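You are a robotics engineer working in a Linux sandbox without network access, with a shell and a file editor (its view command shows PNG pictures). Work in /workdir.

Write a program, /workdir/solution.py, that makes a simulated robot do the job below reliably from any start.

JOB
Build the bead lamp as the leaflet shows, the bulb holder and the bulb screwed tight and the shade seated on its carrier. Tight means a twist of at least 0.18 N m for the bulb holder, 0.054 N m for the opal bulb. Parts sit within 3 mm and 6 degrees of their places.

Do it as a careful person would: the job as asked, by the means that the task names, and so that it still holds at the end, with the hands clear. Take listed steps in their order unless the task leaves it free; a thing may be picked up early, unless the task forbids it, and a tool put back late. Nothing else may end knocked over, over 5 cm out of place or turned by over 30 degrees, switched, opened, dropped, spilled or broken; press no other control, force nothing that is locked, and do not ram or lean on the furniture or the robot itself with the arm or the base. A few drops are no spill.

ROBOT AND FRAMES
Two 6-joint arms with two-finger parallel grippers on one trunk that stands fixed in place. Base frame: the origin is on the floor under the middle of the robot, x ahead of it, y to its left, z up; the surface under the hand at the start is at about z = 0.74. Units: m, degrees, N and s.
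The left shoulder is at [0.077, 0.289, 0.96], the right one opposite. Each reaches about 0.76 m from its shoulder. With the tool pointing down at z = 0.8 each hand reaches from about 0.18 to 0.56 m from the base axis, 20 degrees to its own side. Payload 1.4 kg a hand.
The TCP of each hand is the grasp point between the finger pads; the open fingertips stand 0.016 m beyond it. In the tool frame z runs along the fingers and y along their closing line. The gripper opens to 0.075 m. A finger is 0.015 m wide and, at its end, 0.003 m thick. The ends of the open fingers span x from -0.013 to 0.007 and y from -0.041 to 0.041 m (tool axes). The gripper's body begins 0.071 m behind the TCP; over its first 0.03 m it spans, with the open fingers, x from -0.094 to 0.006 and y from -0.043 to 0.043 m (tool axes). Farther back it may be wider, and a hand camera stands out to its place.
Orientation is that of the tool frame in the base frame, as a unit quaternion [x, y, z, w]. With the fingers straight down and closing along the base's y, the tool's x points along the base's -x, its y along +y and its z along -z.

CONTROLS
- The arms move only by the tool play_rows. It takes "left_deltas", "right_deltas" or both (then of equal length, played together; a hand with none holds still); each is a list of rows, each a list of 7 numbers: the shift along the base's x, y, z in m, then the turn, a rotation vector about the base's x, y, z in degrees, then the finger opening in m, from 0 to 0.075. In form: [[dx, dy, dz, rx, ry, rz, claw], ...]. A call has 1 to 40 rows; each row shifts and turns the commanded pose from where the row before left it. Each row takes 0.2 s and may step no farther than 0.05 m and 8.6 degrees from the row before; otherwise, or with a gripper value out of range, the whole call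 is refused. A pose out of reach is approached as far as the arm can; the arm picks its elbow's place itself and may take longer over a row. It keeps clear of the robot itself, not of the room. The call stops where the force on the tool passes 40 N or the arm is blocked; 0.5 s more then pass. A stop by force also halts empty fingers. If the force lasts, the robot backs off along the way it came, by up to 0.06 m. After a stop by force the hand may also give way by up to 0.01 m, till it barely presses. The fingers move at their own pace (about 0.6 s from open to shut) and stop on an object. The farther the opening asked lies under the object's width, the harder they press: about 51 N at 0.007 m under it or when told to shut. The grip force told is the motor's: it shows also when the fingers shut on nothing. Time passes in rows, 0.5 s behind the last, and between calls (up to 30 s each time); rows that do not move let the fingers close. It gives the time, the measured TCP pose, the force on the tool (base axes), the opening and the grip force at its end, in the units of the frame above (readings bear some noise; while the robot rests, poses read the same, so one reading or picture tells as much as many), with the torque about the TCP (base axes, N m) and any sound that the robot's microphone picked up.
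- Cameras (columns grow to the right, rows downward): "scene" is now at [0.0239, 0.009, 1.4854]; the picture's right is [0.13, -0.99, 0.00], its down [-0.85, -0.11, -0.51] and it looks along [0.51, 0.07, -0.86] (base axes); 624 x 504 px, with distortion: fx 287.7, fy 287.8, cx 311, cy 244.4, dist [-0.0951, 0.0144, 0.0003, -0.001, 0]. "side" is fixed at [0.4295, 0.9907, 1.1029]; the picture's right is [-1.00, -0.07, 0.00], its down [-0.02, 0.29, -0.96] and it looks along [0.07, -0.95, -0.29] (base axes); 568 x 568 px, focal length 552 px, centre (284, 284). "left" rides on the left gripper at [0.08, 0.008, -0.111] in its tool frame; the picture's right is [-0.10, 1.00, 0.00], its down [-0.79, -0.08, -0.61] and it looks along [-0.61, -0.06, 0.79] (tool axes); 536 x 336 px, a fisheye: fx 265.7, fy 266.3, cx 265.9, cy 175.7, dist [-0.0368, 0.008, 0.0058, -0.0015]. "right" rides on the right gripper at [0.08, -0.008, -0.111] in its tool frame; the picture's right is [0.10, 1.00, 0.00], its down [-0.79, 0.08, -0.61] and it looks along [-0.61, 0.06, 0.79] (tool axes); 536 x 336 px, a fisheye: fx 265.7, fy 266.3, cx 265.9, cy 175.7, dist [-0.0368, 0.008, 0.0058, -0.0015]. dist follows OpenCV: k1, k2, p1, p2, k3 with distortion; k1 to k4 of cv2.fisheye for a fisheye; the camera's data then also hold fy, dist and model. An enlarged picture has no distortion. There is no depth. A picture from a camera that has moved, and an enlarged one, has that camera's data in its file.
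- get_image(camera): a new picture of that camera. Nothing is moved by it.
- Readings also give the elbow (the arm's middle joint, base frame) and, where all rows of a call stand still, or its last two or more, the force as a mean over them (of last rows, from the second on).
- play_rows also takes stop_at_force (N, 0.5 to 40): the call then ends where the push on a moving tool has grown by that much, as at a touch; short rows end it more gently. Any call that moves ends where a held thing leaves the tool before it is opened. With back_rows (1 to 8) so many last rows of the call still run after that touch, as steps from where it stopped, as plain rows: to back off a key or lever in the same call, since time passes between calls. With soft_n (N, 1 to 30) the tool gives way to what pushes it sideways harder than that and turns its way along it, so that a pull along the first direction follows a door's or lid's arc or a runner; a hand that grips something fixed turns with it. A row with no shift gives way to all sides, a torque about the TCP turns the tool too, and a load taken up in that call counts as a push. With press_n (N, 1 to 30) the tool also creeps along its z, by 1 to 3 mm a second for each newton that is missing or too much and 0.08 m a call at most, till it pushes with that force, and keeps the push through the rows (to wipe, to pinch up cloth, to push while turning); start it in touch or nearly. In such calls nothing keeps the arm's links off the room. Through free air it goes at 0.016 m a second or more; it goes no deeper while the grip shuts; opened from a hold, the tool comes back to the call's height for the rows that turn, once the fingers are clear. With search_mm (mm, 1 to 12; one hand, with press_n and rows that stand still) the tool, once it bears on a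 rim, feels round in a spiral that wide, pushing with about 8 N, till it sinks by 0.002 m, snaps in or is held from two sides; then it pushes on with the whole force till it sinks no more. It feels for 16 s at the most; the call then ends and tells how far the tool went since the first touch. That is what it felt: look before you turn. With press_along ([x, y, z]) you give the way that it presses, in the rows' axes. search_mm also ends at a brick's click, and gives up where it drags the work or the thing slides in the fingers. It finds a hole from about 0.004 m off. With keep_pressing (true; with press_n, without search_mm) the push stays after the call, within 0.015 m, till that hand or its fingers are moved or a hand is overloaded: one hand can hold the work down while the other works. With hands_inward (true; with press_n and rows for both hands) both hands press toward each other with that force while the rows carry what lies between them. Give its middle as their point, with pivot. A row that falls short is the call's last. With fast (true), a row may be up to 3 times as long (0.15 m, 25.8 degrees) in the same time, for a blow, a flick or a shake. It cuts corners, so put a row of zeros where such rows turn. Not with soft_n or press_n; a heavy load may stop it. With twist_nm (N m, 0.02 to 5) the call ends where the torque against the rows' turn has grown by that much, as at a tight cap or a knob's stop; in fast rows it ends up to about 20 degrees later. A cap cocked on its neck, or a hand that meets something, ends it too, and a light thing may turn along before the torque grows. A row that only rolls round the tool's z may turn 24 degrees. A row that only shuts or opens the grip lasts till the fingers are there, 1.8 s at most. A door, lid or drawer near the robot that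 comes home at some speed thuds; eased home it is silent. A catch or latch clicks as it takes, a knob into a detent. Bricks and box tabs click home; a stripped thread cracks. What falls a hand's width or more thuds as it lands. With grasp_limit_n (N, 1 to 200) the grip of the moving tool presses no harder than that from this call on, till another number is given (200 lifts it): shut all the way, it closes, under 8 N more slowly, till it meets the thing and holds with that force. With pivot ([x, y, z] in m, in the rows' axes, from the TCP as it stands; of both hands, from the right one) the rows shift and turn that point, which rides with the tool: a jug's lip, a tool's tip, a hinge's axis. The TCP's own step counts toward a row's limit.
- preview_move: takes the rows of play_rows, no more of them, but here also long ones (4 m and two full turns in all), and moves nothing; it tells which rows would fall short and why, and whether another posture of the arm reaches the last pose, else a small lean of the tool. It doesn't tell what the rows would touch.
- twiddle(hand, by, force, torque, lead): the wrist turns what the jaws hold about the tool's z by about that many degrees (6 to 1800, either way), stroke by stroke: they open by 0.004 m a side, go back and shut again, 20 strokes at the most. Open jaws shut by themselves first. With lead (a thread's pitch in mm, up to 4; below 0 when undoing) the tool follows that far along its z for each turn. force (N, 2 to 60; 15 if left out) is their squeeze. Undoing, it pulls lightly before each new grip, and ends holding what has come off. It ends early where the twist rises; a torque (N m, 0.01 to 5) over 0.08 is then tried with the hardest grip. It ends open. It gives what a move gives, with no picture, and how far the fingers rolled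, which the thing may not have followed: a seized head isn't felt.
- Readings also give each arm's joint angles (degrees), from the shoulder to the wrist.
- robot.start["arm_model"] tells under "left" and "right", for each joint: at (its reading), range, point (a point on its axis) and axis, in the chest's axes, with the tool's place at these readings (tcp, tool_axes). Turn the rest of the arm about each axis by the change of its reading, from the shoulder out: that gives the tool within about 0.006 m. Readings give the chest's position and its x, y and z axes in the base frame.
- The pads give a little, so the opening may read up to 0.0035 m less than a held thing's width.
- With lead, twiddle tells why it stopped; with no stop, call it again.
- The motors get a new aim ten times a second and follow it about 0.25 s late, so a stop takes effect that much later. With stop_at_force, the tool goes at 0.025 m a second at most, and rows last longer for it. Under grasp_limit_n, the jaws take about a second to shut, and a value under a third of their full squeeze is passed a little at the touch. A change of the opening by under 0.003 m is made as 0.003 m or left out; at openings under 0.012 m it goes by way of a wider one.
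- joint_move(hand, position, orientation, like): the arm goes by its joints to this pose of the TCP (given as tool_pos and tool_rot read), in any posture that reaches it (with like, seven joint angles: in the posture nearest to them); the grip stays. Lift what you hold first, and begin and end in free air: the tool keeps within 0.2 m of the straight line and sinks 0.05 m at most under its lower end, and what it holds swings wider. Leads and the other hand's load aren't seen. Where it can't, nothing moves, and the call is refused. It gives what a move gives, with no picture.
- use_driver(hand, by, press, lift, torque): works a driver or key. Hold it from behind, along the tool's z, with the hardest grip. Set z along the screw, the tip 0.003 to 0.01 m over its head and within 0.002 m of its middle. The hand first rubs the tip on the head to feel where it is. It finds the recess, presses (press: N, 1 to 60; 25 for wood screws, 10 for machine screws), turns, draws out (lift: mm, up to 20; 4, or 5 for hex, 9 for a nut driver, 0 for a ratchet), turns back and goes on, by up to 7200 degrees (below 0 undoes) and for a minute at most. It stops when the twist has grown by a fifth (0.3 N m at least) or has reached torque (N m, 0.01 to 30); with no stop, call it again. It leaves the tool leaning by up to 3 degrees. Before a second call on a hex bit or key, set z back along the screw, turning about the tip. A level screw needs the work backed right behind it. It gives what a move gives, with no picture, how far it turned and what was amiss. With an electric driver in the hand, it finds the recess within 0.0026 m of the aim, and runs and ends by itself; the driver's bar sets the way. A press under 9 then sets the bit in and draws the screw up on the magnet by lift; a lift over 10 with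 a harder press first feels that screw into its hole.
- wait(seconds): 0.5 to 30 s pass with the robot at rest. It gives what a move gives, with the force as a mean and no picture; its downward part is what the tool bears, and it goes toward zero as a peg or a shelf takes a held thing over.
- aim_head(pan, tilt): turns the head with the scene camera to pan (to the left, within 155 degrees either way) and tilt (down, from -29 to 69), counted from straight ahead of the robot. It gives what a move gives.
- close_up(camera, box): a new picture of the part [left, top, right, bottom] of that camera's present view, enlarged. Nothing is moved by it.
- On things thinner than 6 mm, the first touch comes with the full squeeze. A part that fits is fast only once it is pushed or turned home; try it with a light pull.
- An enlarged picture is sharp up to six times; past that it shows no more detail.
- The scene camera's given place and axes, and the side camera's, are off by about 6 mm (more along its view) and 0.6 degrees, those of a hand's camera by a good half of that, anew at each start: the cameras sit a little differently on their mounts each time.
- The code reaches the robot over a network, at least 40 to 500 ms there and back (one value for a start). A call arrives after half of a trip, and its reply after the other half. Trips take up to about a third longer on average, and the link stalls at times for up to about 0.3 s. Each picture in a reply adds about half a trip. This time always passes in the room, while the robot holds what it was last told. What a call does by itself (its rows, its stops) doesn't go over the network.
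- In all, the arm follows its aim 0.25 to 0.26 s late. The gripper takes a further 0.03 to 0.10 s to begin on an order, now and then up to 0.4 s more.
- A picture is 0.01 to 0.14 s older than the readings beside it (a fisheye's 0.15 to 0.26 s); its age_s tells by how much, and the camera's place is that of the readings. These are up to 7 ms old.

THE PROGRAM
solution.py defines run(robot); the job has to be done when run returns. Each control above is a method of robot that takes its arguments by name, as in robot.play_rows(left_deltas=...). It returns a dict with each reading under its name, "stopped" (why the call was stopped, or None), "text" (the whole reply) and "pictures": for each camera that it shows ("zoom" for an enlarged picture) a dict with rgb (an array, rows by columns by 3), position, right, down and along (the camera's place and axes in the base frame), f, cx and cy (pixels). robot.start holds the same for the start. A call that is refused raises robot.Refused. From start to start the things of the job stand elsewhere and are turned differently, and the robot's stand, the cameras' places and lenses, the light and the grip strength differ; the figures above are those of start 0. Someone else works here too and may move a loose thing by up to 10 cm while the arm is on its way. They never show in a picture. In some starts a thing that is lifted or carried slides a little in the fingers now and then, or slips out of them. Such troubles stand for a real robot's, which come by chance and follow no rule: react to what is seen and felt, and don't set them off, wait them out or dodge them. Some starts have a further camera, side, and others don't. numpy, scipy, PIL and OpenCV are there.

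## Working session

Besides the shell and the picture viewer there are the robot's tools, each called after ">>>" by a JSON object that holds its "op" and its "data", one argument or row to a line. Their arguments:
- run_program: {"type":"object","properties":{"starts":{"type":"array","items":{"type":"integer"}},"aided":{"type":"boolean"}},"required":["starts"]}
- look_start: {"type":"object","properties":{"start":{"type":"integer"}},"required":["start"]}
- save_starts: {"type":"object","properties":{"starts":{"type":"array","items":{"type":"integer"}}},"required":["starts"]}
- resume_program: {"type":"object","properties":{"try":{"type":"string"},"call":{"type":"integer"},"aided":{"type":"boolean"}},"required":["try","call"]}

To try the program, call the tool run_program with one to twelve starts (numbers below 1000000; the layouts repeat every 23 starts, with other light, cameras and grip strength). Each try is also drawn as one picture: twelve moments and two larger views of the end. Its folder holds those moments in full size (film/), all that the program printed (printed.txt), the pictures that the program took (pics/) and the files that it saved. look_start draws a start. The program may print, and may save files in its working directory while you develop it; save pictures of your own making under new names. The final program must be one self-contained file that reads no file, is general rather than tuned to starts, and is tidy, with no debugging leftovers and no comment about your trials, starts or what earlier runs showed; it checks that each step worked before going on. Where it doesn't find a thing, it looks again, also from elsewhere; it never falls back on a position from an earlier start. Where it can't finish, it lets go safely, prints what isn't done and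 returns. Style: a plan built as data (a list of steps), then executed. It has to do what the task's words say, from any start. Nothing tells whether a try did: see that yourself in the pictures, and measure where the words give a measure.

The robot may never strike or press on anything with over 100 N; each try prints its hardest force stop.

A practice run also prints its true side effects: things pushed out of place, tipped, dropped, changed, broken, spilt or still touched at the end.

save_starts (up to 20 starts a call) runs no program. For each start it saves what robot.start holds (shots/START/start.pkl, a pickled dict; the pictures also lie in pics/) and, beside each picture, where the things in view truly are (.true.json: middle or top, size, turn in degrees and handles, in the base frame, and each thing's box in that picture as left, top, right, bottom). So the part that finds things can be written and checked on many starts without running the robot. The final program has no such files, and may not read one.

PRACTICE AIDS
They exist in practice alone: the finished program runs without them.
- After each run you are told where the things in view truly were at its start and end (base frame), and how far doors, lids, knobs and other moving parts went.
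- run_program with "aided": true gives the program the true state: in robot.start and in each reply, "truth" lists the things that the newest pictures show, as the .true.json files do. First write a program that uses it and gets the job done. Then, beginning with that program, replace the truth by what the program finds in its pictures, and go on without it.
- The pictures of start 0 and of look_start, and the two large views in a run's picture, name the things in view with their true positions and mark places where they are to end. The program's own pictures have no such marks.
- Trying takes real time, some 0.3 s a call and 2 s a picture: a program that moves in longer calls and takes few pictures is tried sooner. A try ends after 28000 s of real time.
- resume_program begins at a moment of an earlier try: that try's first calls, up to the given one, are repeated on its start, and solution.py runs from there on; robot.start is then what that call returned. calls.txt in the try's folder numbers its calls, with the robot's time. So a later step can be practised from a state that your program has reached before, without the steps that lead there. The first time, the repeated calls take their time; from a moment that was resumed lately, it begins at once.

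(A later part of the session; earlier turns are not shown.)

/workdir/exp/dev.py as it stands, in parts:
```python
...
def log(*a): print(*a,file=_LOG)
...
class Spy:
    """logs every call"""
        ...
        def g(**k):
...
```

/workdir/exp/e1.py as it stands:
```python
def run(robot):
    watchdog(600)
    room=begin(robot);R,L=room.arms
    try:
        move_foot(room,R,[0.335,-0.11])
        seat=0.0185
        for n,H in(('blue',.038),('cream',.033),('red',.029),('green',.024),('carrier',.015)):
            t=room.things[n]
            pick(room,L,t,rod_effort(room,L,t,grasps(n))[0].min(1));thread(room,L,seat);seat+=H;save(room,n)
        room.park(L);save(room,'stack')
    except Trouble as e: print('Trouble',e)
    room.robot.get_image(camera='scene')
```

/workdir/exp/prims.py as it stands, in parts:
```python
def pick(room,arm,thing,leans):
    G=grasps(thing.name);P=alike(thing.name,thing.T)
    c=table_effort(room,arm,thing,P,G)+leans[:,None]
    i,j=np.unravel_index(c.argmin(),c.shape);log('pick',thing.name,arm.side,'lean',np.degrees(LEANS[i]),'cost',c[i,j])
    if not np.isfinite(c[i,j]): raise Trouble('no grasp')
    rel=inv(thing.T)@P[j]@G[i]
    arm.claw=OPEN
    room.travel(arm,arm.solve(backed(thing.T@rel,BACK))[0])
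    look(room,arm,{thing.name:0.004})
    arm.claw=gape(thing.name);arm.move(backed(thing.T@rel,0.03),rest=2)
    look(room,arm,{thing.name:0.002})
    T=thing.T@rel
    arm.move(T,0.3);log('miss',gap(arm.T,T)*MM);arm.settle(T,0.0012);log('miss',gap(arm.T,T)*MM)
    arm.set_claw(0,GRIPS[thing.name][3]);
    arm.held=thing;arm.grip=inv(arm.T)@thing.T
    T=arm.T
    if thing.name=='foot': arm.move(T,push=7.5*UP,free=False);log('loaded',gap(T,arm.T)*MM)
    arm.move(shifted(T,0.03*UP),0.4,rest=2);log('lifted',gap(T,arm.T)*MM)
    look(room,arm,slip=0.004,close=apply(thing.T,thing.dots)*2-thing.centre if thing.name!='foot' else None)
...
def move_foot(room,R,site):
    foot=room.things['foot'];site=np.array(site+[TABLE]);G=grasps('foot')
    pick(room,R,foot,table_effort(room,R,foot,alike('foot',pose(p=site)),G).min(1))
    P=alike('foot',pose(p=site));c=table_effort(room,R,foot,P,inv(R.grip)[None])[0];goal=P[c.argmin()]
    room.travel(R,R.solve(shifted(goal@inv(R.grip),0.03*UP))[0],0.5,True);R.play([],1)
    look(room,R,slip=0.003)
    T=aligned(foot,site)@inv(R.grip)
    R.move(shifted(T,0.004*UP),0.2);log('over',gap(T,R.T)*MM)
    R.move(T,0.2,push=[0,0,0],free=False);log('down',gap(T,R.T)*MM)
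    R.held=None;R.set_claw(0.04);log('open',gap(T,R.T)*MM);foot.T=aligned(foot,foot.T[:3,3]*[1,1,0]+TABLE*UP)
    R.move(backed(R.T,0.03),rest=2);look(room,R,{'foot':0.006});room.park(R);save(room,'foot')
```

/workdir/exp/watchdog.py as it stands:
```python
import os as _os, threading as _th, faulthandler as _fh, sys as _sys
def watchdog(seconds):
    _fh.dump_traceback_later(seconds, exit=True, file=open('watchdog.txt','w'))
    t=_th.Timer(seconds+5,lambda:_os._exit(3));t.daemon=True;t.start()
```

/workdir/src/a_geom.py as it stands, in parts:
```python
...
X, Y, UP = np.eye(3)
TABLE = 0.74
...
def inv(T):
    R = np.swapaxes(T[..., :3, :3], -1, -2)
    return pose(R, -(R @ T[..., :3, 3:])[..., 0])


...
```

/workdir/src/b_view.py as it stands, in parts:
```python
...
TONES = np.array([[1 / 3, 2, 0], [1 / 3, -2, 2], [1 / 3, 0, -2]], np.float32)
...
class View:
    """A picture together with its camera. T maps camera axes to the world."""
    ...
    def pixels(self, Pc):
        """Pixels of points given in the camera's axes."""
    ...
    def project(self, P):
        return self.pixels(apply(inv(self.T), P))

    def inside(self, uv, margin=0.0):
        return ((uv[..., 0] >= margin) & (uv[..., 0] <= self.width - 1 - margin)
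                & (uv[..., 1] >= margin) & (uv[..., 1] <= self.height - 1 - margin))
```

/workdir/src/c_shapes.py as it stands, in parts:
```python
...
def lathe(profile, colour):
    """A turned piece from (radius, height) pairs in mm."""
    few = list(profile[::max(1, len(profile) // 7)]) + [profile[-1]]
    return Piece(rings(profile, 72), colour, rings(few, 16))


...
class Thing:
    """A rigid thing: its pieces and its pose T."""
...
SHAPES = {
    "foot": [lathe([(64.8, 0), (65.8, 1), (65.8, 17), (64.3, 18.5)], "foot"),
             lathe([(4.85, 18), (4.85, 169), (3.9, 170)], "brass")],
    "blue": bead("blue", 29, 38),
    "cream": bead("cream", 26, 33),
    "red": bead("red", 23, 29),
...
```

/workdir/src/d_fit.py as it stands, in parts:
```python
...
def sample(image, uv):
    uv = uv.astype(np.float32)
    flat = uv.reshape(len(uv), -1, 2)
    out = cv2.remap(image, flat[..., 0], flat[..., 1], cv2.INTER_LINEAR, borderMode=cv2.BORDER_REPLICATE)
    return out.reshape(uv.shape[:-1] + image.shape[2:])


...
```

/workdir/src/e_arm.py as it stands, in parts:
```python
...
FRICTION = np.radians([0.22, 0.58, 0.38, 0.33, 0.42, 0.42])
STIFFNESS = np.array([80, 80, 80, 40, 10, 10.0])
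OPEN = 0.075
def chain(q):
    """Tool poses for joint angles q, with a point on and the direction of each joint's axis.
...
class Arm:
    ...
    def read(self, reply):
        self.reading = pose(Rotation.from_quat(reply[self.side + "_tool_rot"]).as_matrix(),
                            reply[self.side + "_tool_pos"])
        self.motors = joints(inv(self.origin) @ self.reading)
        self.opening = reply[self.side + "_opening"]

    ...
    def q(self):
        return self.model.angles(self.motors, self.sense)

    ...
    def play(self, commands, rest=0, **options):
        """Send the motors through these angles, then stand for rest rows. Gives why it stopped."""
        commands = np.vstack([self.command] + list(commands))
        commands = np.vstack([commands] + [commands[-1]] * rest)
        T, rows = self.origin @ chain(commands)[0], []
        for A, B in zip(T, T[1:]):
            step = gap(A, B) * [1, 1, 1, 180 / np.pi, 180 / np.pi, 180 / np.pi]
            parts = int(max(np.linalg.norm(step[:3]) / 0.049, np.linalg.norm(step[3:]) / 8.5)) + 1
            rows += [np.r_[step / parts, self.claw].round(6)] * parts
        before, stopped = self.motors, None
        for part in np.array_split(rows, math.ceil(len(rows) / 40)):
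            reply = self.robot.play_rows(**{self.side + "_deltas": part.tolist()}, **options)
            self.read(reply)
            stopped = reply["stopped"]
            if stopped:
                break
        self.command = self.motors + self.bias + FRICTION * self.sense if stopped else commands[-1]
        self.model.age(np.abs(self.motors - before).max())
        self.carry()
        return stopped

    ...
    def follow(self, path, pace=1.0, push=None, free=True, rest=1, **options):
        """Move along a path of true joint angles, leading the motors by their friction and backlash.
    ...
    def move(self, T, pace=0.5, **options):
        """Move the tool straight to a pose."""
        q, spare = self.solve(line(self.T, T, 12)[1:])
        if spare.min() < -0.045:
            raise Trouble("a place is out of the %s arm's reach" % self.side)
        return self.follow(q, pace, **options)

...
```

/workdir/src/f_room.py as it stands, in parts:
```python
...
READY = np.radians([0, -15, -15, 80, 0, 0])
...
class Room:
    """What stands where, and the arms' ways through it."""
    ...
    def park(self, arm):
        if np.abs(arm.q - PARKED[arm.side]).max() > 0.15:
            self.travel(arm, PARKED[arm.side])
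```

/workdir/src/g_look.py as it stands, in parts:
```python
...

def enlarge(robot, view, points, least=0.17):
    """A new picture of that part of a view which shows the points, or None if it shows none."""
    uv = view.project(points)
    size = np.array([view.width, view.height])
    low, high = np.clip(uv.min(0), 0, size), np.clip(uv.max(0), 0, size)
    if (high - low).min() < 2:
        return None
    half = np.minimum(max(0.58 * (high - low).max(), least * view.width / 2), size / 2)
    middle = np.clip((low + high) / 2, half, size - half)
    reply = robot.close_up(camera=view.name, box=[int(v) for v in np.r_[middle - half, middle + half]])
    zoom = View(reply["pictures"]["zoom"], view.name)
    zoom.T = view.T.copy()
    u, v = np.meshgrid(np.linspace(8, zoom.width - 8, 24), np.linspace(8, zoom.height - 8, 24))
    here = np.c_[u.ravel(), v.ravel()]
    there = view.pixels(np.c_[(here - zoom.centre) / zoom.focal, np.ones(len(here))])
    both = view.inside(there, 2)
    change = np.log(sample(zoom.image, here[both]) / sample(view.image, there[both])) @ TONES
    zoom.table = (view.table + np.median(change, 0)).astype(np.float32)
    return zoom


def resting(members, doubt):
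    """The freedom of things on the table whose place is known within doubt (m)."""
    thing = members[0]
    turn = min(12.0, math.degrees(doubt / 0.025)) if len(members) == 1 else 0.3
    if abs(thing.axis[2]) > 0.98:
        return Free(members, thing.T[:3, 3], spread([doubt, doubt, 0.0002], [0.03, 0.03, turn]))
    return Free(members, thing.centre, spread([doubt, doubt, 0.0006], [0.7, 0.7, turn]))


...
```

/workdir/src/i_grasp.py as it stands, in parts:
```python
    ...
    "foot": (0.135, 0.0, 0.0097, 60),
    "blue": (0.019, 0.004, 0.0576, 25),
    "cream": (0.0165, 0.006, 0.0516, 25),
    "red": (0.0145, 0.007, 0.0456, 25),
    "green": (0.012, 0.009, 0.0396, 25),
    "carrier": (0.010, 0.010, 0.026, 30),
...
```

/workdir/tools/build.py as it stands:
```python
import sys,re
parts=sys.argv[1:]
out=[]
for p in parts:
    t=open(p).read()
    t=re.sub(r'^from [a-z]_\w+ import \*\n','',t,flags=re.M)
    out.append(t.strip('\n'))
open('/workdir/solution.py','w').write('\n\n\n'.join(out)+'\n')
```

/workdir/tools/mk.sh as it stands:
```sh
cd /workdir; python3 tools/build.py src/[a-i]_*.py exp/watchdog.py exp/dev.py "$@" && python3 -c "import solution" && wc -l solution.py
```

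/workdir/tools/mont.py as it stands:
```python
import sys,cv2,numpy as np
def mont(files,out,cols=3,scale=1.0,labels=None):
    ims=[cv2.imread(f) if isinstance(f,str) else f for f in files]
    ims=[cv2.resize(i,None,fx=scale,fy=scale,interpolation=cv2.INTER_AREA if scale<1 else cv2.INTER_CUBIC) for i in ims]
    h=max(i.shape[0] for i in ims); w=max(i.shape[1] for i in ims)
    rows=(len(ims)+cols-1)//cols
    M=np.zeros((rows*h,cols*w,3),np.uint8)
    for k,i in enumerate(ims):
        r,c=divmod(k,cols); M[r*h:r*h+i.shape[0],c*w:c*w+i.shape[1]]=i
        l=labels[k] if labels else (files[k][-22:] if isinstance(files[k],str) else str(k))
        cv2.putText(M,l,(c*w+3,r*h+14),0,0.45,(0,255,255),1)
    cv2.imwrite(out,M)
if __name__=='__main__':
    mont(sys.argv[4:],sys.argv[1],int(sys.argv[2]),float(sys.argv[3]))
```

View /workdir/view/a.png

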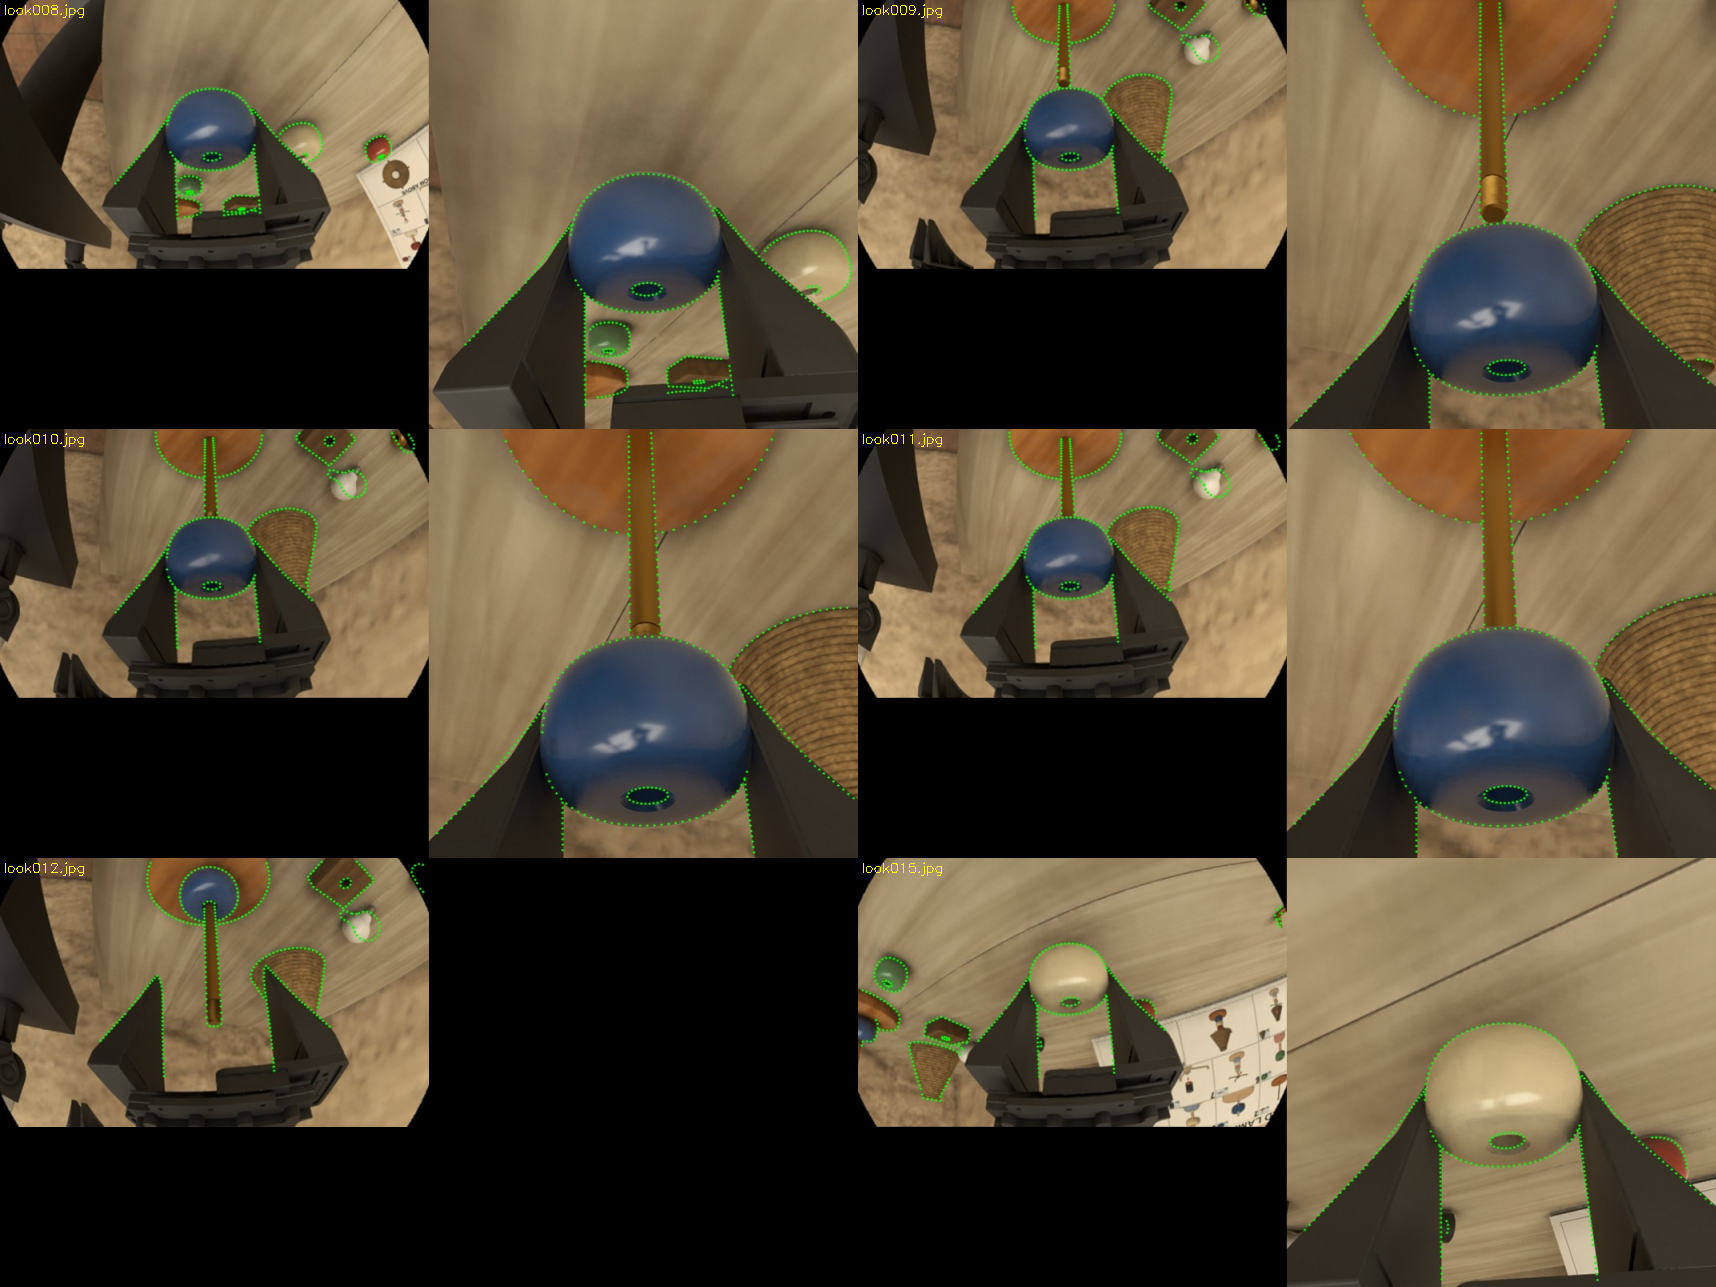

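```bash
cd /workdir; cat > /tmp/a.py <<'E'
import sys;sys.path.insert(0,'/workdir/tools')
from common import *
from e_arm import *
D=pickle.load(open('runs/009_start6/servo.pkl','rb'))
for d in D:
    if d[1]=='right' and 13<=d[0]<=25:
        T,P,A=chain(d[3]);tau=np.cross(A,T[:3,3]-P)@d[4]+A@d[5];g=np.cross(A,T[:3,3]-P)@UP
        print(d[0],'gap',np.degrees(d[2]-d[3]).round(2),'tau',-tau.round(2),'lev',g.round(3),d[7])
E
python3 /tmp/a.py; grep -n "stopped in" runs/009_start6/log.txt | cut -c300-700; cat runs/009_start6/calls.txt | tail -3 | cut -c1-300
```

```text
13 gap [ 0.09  0.74 -0.46 -0.32 -0.1   0.12] tau [ 0.21 -0.14 -0.    0.04  0.08  0.04] lev [ 0.    -0.554 -0.344 -0.092  0.002  0.001] [ 1.  1. -1. -1. -1.  1.]
14 gap [ 0.09  0.49 -0.08  0.34 -0.41  0.02] tau [-0.09  0.11 -0.5  -0.62 -0.07  0.  ] lev [ 0.    -0.553 -0.341 -0.09   0.001  0.001] [ 1.  1. -1.  1. -1.  1.]
15 gap [ 0.17  0.52 -0.12  0.13 -0.28  0.08] tau [ 0.22 -0.71 -1.6  -1.4  -0.13 -0.04] lev [ 0.    -0.552 -0.341 -0.089  0.001  0.001] [ 1.  1. -1.  1. -1.  1.]
16 gap [ 0.19 -2.35 -1.34 -1.77 -0.42  0.02] tau [ 0.19 -3.16 -1.96 -0.5  -0.07 -0.05] lev [ 0.    -0.552 -0.339 -0.088  0.001  0.001] [ 1.  1. -1.  1. -1.  1.]
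17 gap [ 0.24 -3.58 -2.57 -3.61 -0.54 -0.56] tau [-0.05 -6.78 -5.69 -2.82 -0.09 -0.02] lev [ 0.    -0.539 -0.327 -0.075  0.001  0.001] [ 1. -1. -1.  1. -1. -1.]
19 gap [-0.42 -2.89 -1.44 -5.38 -0.39  0.33] tau [-0.28 -2.29 -1.14  0.3  -0.2  -0.02] lev [ 0.    -0.306 -0.314 -0.082 -0.002  0.001] [-1. -1.  1. -1. -1.  1.]
20 gap [-0.4  -2.88 -1.45 -5.38 -0.4   0.34] tau [-0.26 -2.47 -1.37  0.2  -0.17 -0.02] lev [ 0.    -0.306 -0.314 -0.082 -0.002  0.001] [-1. -1.  1. -1. -1.  1.]
22 gap [-0.06 -1.41 -1.42 -5.62 -0.5   0.18] tau [-0.14 -1.96 -2.07 -0.71 -0.1  -0.02] lev [ 0.    -0.311 -0.309 -0.088 -0.002  0.001] [-1.  1.  1. -1. -1.  1.]
23 gap [ 0.59  0.39  0.06 -4.16 -0.17 -0.5 ] tau [ 0.64  0.85 -0.22 -0.67  0.12 -0.05] lev [ 0.    -0.312 -0.308 -0.09  -0.002  0.001] [ 1.  1.  1. -1. -1. -1.]
24 gap [ 0.3   0.29  0.24 -1.03 -0.12 -0.47] tau [ 0.49  0.29 -0.42 -0.51  0.18 -0.02] lev [ 0.    -0.326 -0.321 -0.103 -0.002  0.001] [ 1.  1.  1. -1. -1. -1.]
25 gap [ 0.35 -0.52  0.21  0.34 -0.6   0.49] tau [0.44 0.09 0.98 0.74 0.22 0.1 ] lev [ 0.    -0.324 -0.352 -0.12  -0.002  0.002] [ 1. -1.  1.  1. -1.  1.]
se is now the measured one
63 118.7 s close_up
64 121.8 s play_rows
65 122.0 s get_image
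```

```bash
cd /workdir; python3 - <<'E'
p='/workdir/src/e_arm.py';t=open(p).read()
t=t.replace("STIFFNESS = np.array([80, 80, 80, 40, 10, 10.0])","STIFFNESS = np.array([80, 80, 80, 9, 10, 10.0])")
t=t.replace("self.command = self.motors + self.bias + FRICTION * self.sense if stopped else commands[-1]","self.command = self.motors if stopped else commands[-1]")
open(p,'w').write(t)
p='/workdir/src/c_shapes.py';t=open(p).read()
t=t.replace('(65.8, 17), (64.3, 18.5)], "foot"),\n             lathe([(4.85, 18),','(65.8, 17), (64.3, 18.5), (8, 22)], "foot"),\n             lathe([(4.85, 22),')
open(p,'w').write(t)
p='/workdir/src/i_grasp.py';t=open(p).read()
t=t.replace('(0.019, 0.004,','(0.019, 0.001,').replace('(0.0165, 0.006,','(0.0165, 0.003,').replace('(0.0145, 0.007,','(0.0145, 0.005,').replace('(0.012, 0.009,','(0.012, 0.0075,')
open(p,'w').write(t)
p='/workdir/exp/prims.py';t=open(p).read()
t=t.replace("push=7.5*UP","push=9*UP").replace("    R.move(T,0.2,push=[0,0,0],free=False)","    R.bias*=0;R.move(T,0.2,push=[0,0,0],free=False)")
t+='''
def restore(robot,run,name,start):
    now=robot.start;robot=Spy(robot);robot.start=_pk.load(open('/workdir/shots/%d/start.pkl'%start,'rb'));room=Room(robot)
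    d=_pk.load(open('/workdir/runs/%s/%s.pkl'%(run,name),'rb'));robot.n=d['n']
    room.things={n:Thing(n,SHAPES[n],T) for n,T in d['things'].items()};room.lamp=[room.things[n] for n in d['lamp']];room.front=d['front']
    for a,s in zip(room.arms,d['arms']):
        a.model.x,a.model.P=s.pop('x'),s.pop('P');h=s.pop('held');a.__dict__.update(s);a.held=room.things[h] if h else None
    return room
'''
open(p,'w').write(t)
E
sed -i 's/seat=0.0185/seat=0.022/' exp/e1.py; sh tools/mk.sh exp/prims.py exp/e1.py; python3 - <<'E'
import sys;sys.path.insert(0,'/workdir/tools')
from common import *
import cv2
im=[cv2.imread(f) for f in sorted(glob.glob('/workdir/runs/005_start5/pics/0*zoom.png'))[:22]]
print(len(im))
E
```

```text
1219 solution.py
22
```

>>> {"op": "run_program", "data": {
  "starts": [6,10],
  "aided": true
}}

```text
start 6: the program ran to its end; ended at 243 s after 144 calls; force stops 0; side effects: none; picture: runs/010_start6/film.png
truly, at the start (base frame, m): weighted lamp foot middle [0.45, 0.12, 0.825], turned -90.0 degrees; blue lamp bead middle [0.288, 0.27, 0.759], turned 71.0 degrees; cream lamp bead middle [0.404, 0.233, 0.756], turned -7.0 degrees; red lamp bead middle [0.564, 0.26, 0.754], turned -97.0 degrees; green lamp bead middle [0.327, 0.068, 0.752], turned -104.0 degrees; brass shade carrier middle [0.4, 0.512, 0.748], turned -142.0 degrees; coiled rope shade middle [0.562, -0.247, 0.806], turned 131.0 degrees; bulb holder middle [0.582, 0.069, 0.753], turned -178.0 degrees; opal bulb middle [0.556, -0.062, 0.757], turned 22.0 degrees; drilled bulb block middle [0.47, -0.03, 0.751], turned -90.0 degrees
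truly, at the end (base frame, m): weighted lamp foot middle [0.334, -0.108, 0.825], turned -106.0 degrees; blue lamp bead middle [0.334, -0.109, 0.781], turned 73.0 degrees; cream lamp bead middle [0.334, -0.108, 0.816], turned -57.0 degrees; red lamp bead middle [0.334, -0.108, 0.847], turned -150.0 degrees; green lamp bead middle [0.334, -0.108, 0.874], turned -120.0 degrees; brass shade carrier middle [0.4, 0.512, 0.748], turned -142.0 degrees; coiled rope shade middle [0.562, -0.247, 0.806], turned 131.0 degrees; bulb holder middle [0.582, 0.069, 0.753], turned -178.0 degrees; opal bulb middle [0.556, -0.062, 0.757], turned 22.0 degrees; drilled bulb block middle [0.47, -0.03, 0.751], turned -90.0 degrees
Trouble no grasp

start 10: the program ran to its end; ended at 221 s after 150 calls; force stops 0; side effects: none; picture: runs/010_start10/film.png
truly, at the start (base frame, m): weighted lamp foot middle [0.425, 0.159, 0.825], turned -172.0 degrees; blue lamp bead middle [0.292, 0.274, 0.759], turned 53.0 degrees; cream lamp bead middle [0.606, 0.317, 0.756], turned 151.0 degrees; red lamp bead middle [0.276, 0.169, 0.754], turned -96.0 degrees; green lamp bead middle [0.614, 0.215, 0.752], turned -151.0 degrees; brass shade carrier middle [0.375, 0.443, 0.748], turned 164.0 degrees; coiled rope shade middle [0.469, -0.215, 0.806], turned -50.0 degrees; bulb holder middle [0.539, 0.128, 0.753], turned 124.0 degrees; opal bulb middle [0.458, -0.091, 0.757], turned 82.0 degrees; drilled bulb block middle [0.563, -0.035, 0.751], turned -116.0 degrees
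truly, at the end (base frame, m): weighted lamp foot middle [0.331, -0.111, 0.825], turned -178.0 degrees; blue lamp bead middle [0.332, -0.111, 0.781], turned 62.0 degrees; cream lamp bead middle [0.331, -0.111, 0.816], turned 87.0 degrees; red lamp bead middle [0.331, -0.111, 0.847], turned -93.0 degrees; green lamp bead middle [0.332, -0.111, 0.874], turned 149.0 degrees; brass shade carrier middle [0.375, 0.443, 0.748], turned 164.0 degrees; coiled rope shade middle [0.469, -0.215, 0.806], turned -50.0 degrees; bulb holder middle [0.539, 0.128, 0.753], turned 124.0 degrees; opal bulb middle [0.458, -0.091, 0.757], turned 82.0 degrees; drilled bulb block middle [0.563, -0.035, 0.751], turned -116.0 degrees
Trouble no grasp
```

```bash
cd /workdir; for s in 6 10; do grep -E "^(pick|align|entered|down|loaded|lifted|open|over|SAVED)" runs/010_start$s/log.txt | cut -c1-100 > /tmp/l$s; done; paste /tmp/l6 /tmp/l10 | column -t -s$'\t'; grep -h heard runs/010_start*/log.txt | cut -c1-220
```

```text
bash: column: command not found
```

```bash
cd /workdir; paste /tmp/l6 /tmp/l10 | expand -t 60
```

```text
pick foot right lean 33.0 cost 0.7207175170269264           pick foot right lean 36.0 cost 0.75943107725741
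loaded [ 0.88  0.89  2.52  0.34 -0.25  0.06]                loaded [ 2.71  1.77  3.4   0.8  -0.74 -0.21]
lifted [-2.82 -1.96 16.45 -0.85  1.03  0.18]                lifted [ 1.68  0.72 25.19  0.42 -0.22 -0.28]
over [ 2.49  2.76  6.07  0.14 -0.39  0.27]                  over [ 0.78  0.82  7.29  0.1  -0.26 -0.01]
down [ 2.75  0.89  1.62  0.11 -0.35 -0.29]                  down [-3.57 -1.61 -1.1  -0.86  0.75  0.15]
open [ 2.76  0.85  1.54  0.09 -0.24 -0.27]                  open [-2.3  -0.62 -2.61 -0.56  0.34 -0.04]
SAVED foot 28                                               SAVED foot 27
pick blue left lean 21.0 cost 0.9534610944240562            pick blue left lean 21.0 cost 0.9890517981969174
lifted [ 4.94  0.49 28.83  0.2  -1.32  0.08]                lifted [-1.38 -0.35 28.81 -0.02  0.03  0.26]
align [ 0.59  1.1  -2.78 -0.8  -0.4   0.  ]                 align [ 0.27 -2.93  0.39 -1.03 -0.74  0.  ]
align [ 0.29  0.11  1.35 -0.32  0.    0.02]                 align [ 0.73 -0.38  0.23  0.08 -0.12  0.  ]
align [ 0.29  0.11  1.35 -0.32  0.    0.02]                 align [ 0.02 -0.46  0.48  0.13  0.44  1.69]
entered [-0.19  0.47 -2.51  0.1   0.01 -0.07]               entered [-0.19  0.45 -6.23  0.43  0.45  0.01]
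entered [-0.27  0.51 -2.93  0.26  0.16 -0.07]               entered [ 0.15  0.69 -7.08  0.23  0.63  0.08]
down to 0.07999999999999993 seat 0.022                      align [ 0.25 -0.29  0.36  0.25  0.02 -0.1 ]
down [ 0.78 -0.4  -4.98  0.27 -0.03 -0.21]                  entered [-1.06  0.32 -4.9   0.41  0.   -0.18]
SAVED blue 57                                               entered [-1.38  0.2  -5.02  0.46  0.16 -0.35]
pick cream left lean 24.000000000000004 cost 0.5078373727843618                                                         down to 0.08199999999999993 seat 0.022
lifted [-2.53  0.84 26.66  0.15  0.59  0.04]                down [-0.85  0.74 -5.33  0.4   0.03 -0.46]
align [-0.26 -0.92 -1.94 -0.19  0.23  0.  ]                 SAVED blue 62
align [-1.56  0.08  0.43  0.17  0.16 -0.04]                 pick cream left lean 24.000000000000004 cost 0.46802805451456103
align [-0.22 -0.08  0.95  0.32 -0.63 -1.19]                 lifted [-4.96  0.45 17.34  0.08  1.12 -0.  ]
entered [-0.28 -0.5  -3.77  0.18 -0.08 -0.31]               align [-1.29 -1.63 -9.36  0.8   0.53 -0.  ]
entered [-0.41 -0.6  -4.3   0.69  0.46 -0.38]               align [ 0.36 -0.15  2.12 -0.18 -0.39 -0.08]
down to 0.07799999999999993 seat 0.06                       align [ 0.16  0.13  1.66 -0.23  0.03  1.18]
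down [ 1.15 -1.77 -5.11 -0.02 -0.13 -0.32]                  entered [ 0.4  -0.07 -2.36 -0.12  0.15  0.67]
SAVED cream 83                                              entered [ 0.9  -0.59 -2.96 -0.59  0.2   0.76]
pick red left lean 24.000000000000004 cost 0.4243686631485566                                                           down to 0.07599999999999993 seat 0.06
lifted [-3.11  0.41 19.75  0.12  0.69  0.05]                down [ 1.29 -1.73 -5.05 -0.53 -0.28  0.04]
align [-0.12  0.48 -6.15  0.2   0.34  0.  ]                 SAVED cream 92
align [ 1.53  0.7   3.81 -0.44 -0.56  0.22]                 pick red left lean 18.0 cost 0.5233345194196286
align [ 0.23 -0.21  1.83 -0.7   0.06 -0.71]                 lifted [ 8.13 -5.28 31.18 -1.3  -2.26  0.05]
entered [ 1.24 -0.07 -5.65  0.4   0.33  0.17]               align [ 1.27  1.17 -4.54 -0.34 -0.47  0.  ]
entered [ 1.02 -0.51 -5.3   1.16  0.63  0.2 ]               align [ 0.11  0.24 -1.21 -0.28  0.19 -0.06]
down to 0.09399999999999994 seat 0.093                      align [ 0.11  0.24 -1.21 -0.28  0.19 -0.06]
down [ 0.9  -1.31 -4.98  0.17 -0.11 -0.43]                  entered [ 0.23  0.09 -0.68  0.07  0.1   0.21]
SAVED red 110                                               entered [ 0.03  0.28 -0.75  0.24  0.18  0.15]
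pick green left lean 24.000000000000004 cost 0.4822431201436106                                                         down to 0.09399999999999994 seat 0.093
lifted [-0.4   0.11 27.6   0.11  0.05  0.17]                down [ 0.07 -0.21 -3.97  0.34 -0.01 -0.13]
align [-0.64 -0.03 -6.6   0.16  0.27 -0.  ]                 SAVED red 121
align [-0.24  0.13  0.31 -0.16 -0.1  -0.03]                 pick green left lean 24.000000000000004 cost 0.4585203436004496
align [-0.24  0.13  0.31 -0.16 -0.1  -0.03]                 lifted [-5.44  0.89 18.17  0.24  1.29  0.01]
entered [  0.26   0.3  -10.79   0.53   0.18  -0.17]         align [ 0.83 -0.19 -4.81 -0.56 -0.33 -0.  ]
entered [  0.32  -0.01 -10.98   0.15  -0.32  -0.09]         align [-0.26 -0.29  2.81 -0.36 -0.37  0.08]
align [ 0.45 -0.53  0.95 -0.67 -0.17  0.67]                 align [-0.47 -0.05  0.03  0.39 -0.5  -0.73]
entered [ 1.72 -1.56  3.68 -0.98 -0.41  0.34]               entered [ 1.04 -1.8  -4.36 -0.05 -0.11 -0.37]
entered [ 1.5  -1.68  3.96 -1.06 -0.14  0.37]               entered [ 1.14 -2.44 -4.64 -0.29 -0.62 -0.43]
down to 0.12199999999999997 seat 0.122                      down to 0.12199999999999997 seat 0.122
down [ 1.38 -1.8  -1.31 -0.82 -0.04  0.05]                  down [ 1.42 -3.41 -3.99 -0.37 -0.38 -0.3 ]
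SAVED green 143                                             SAVED green 149
pick carrier left lean -135.0 cost inf                      pick carrier left lean -135.0 cost inf
```

```bash
cd /workdir; cat > src/h_scene.py <<'E'
from g_look import *


def scene_view(robot):
    """One sharp picture of the table, put together from enlarged parts of the head camera's view."""
    whole = View(robot.get_image(camera="scene")["pictures"]["scene"])
    region = np.array([[x, y, z] for x in (0.14, 0.84) for y in (-0.6, 0.72) for z in (TABLE, TABLE + 0.13)])
    uv = whole.project(region)
    size = [whole.width, whole.height]
    low, high = np.clip(uv.min(0), 0, size), np.clip(uv.max(0), 0, size)
    counts = np.ceil((high - low) / np.multiply(size, 0.36)).astype(int)
    zooms = []
    for cell in itertools.product(*map(range, counts)):
        box = np.r_[low + (high - low) * cell / counts - 6, low + (high - low) * np.add(cell, 1) / counts + 6]
        zooms.append(zoom_of(robot, whole, np.clip(box, 0, size + size)))
    focal = 850.0
    corners = np.array([(np.array([[0, 0], [z.width, z.height]]) - z.centre) / z.f for z in zooms]) * focal
    centre = -corners[:, 0].min(0)
    shape = tuple(int(v) for v in corners[:, 1].max(0) + centre)
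    total, weight = np.zeros(shape[::-1] + (3,), np.float32), np.full(shape[::-1], 1e-6, np.float32)
    for zoom in zooms:
        k = focal / zoom.f
        M = np.c_[k * np.eye(2), centre - k * zoom.centre]
        ramps = [np.minimum(np.arange(n), np.arange(n)[::-1]).clip(0, 20) for n in (zoom.height, zoom.width)]
        share = cv2.warpAffine(np.outer(*ramps).astype(np.float32), M, shape)
        gain = np.exp(-zoom.table @ np.linalg.inv(TONES)).astype(np.float32)
        total += cv2.warpAffine((zoom.rgb + np.float32(12)) * gain, M, shape) * share[..., None]
        weight += share
    R = whole.T[:3, :3]
    return View(dict(rgb=np.clip(total / weight[..., None] - 12, 0, 255), position=whole.T[:3, 3], right=R[:, 0],
                     down=R[:, 1], along=R[:, 2], f=focal, cx=centre[0] + 0.5, cy=centre[1] + 0.5))
E
python3 - <<'E'
p='/workdir/src/g_look.py';t=open(p).read()
old=t[t.index('def enlarge('):t.index('def resting(')]
new='''def zoom_of(robot, view, box):
    """A new, enlarged picture of a part of a view."""
    zoom = View(robot.close_up(camera=view.name, box=[int(v) for v in box])["pictures"]["zoom"], view.name)
    zoom.T = view.T.copy()
    u, v = np.meshgrid(np.linspace(8, zoom.width - 8, 30), np.linspace(8, zoom.height - 8, 30))
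    here = np.c_[u.ravel(), v.ravel()]
    there = view.pixels(np.c_[(here - zoom.centre) / zoom.focal, np.ones(len(here))])
    both = view.inside(there, 2)
    change = np.log(sample(zoom.image, here[both]) / sample(view.image, there[both])) @ TONES
    zoom.table = (view.table + np.median(change, 0)).astype(np.float32)
    return zoom


def enlarge(robot, view, points):
    """An enlarged picture of that part of a view which shows the points, or None if it shows none."""
    uv = view.project(points)
    size = np.array([view.width, view.height])
    low, high = np.clip(uv.min(0), 0, size), np.clip(uv.max(0), 0, size)
    if (high - low).min() < 2:
        return None
    half = np.minimum(max(0.58 * (high - low).max(), 0.09 * view.width), size / 2)
    middle = np.clip((low + high) / 2, half, size - half)
    return zoom_of(robot, view, np.r_[middle - half, middle + half])


'''
open(p,'w').write(t.replace(old,new))
E
cat > exp/e3.py <<'E'
def run(robot):
    watchdog(200)
    robot=Spy(robot);room=Room(robot)
    for a in room.arms: a.follow(np.linspace(a.q,np.r_[a.q[0],READY[1:]],8)[1:]);room.park(a)
    robot.aim_head(pan=5,tilt=60)
    v=scene_view(robot)
    cv2.imwrite('mosaic.png',v.rgb[:,:,::-1])
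    _pk.dump((dict(position=v.T[:3,3],right=v.T[:3,0],down=v.T[:3,1],along=v.T[:3,2],f=v.f,cx=v.centre[0]+.5,cy=v.centre[1]+.5),robot.truth),open('mosaic.pkl','wb'))
E
sh tools/mk.sh exp/e3.py
```

```text
1165 solution.py
```

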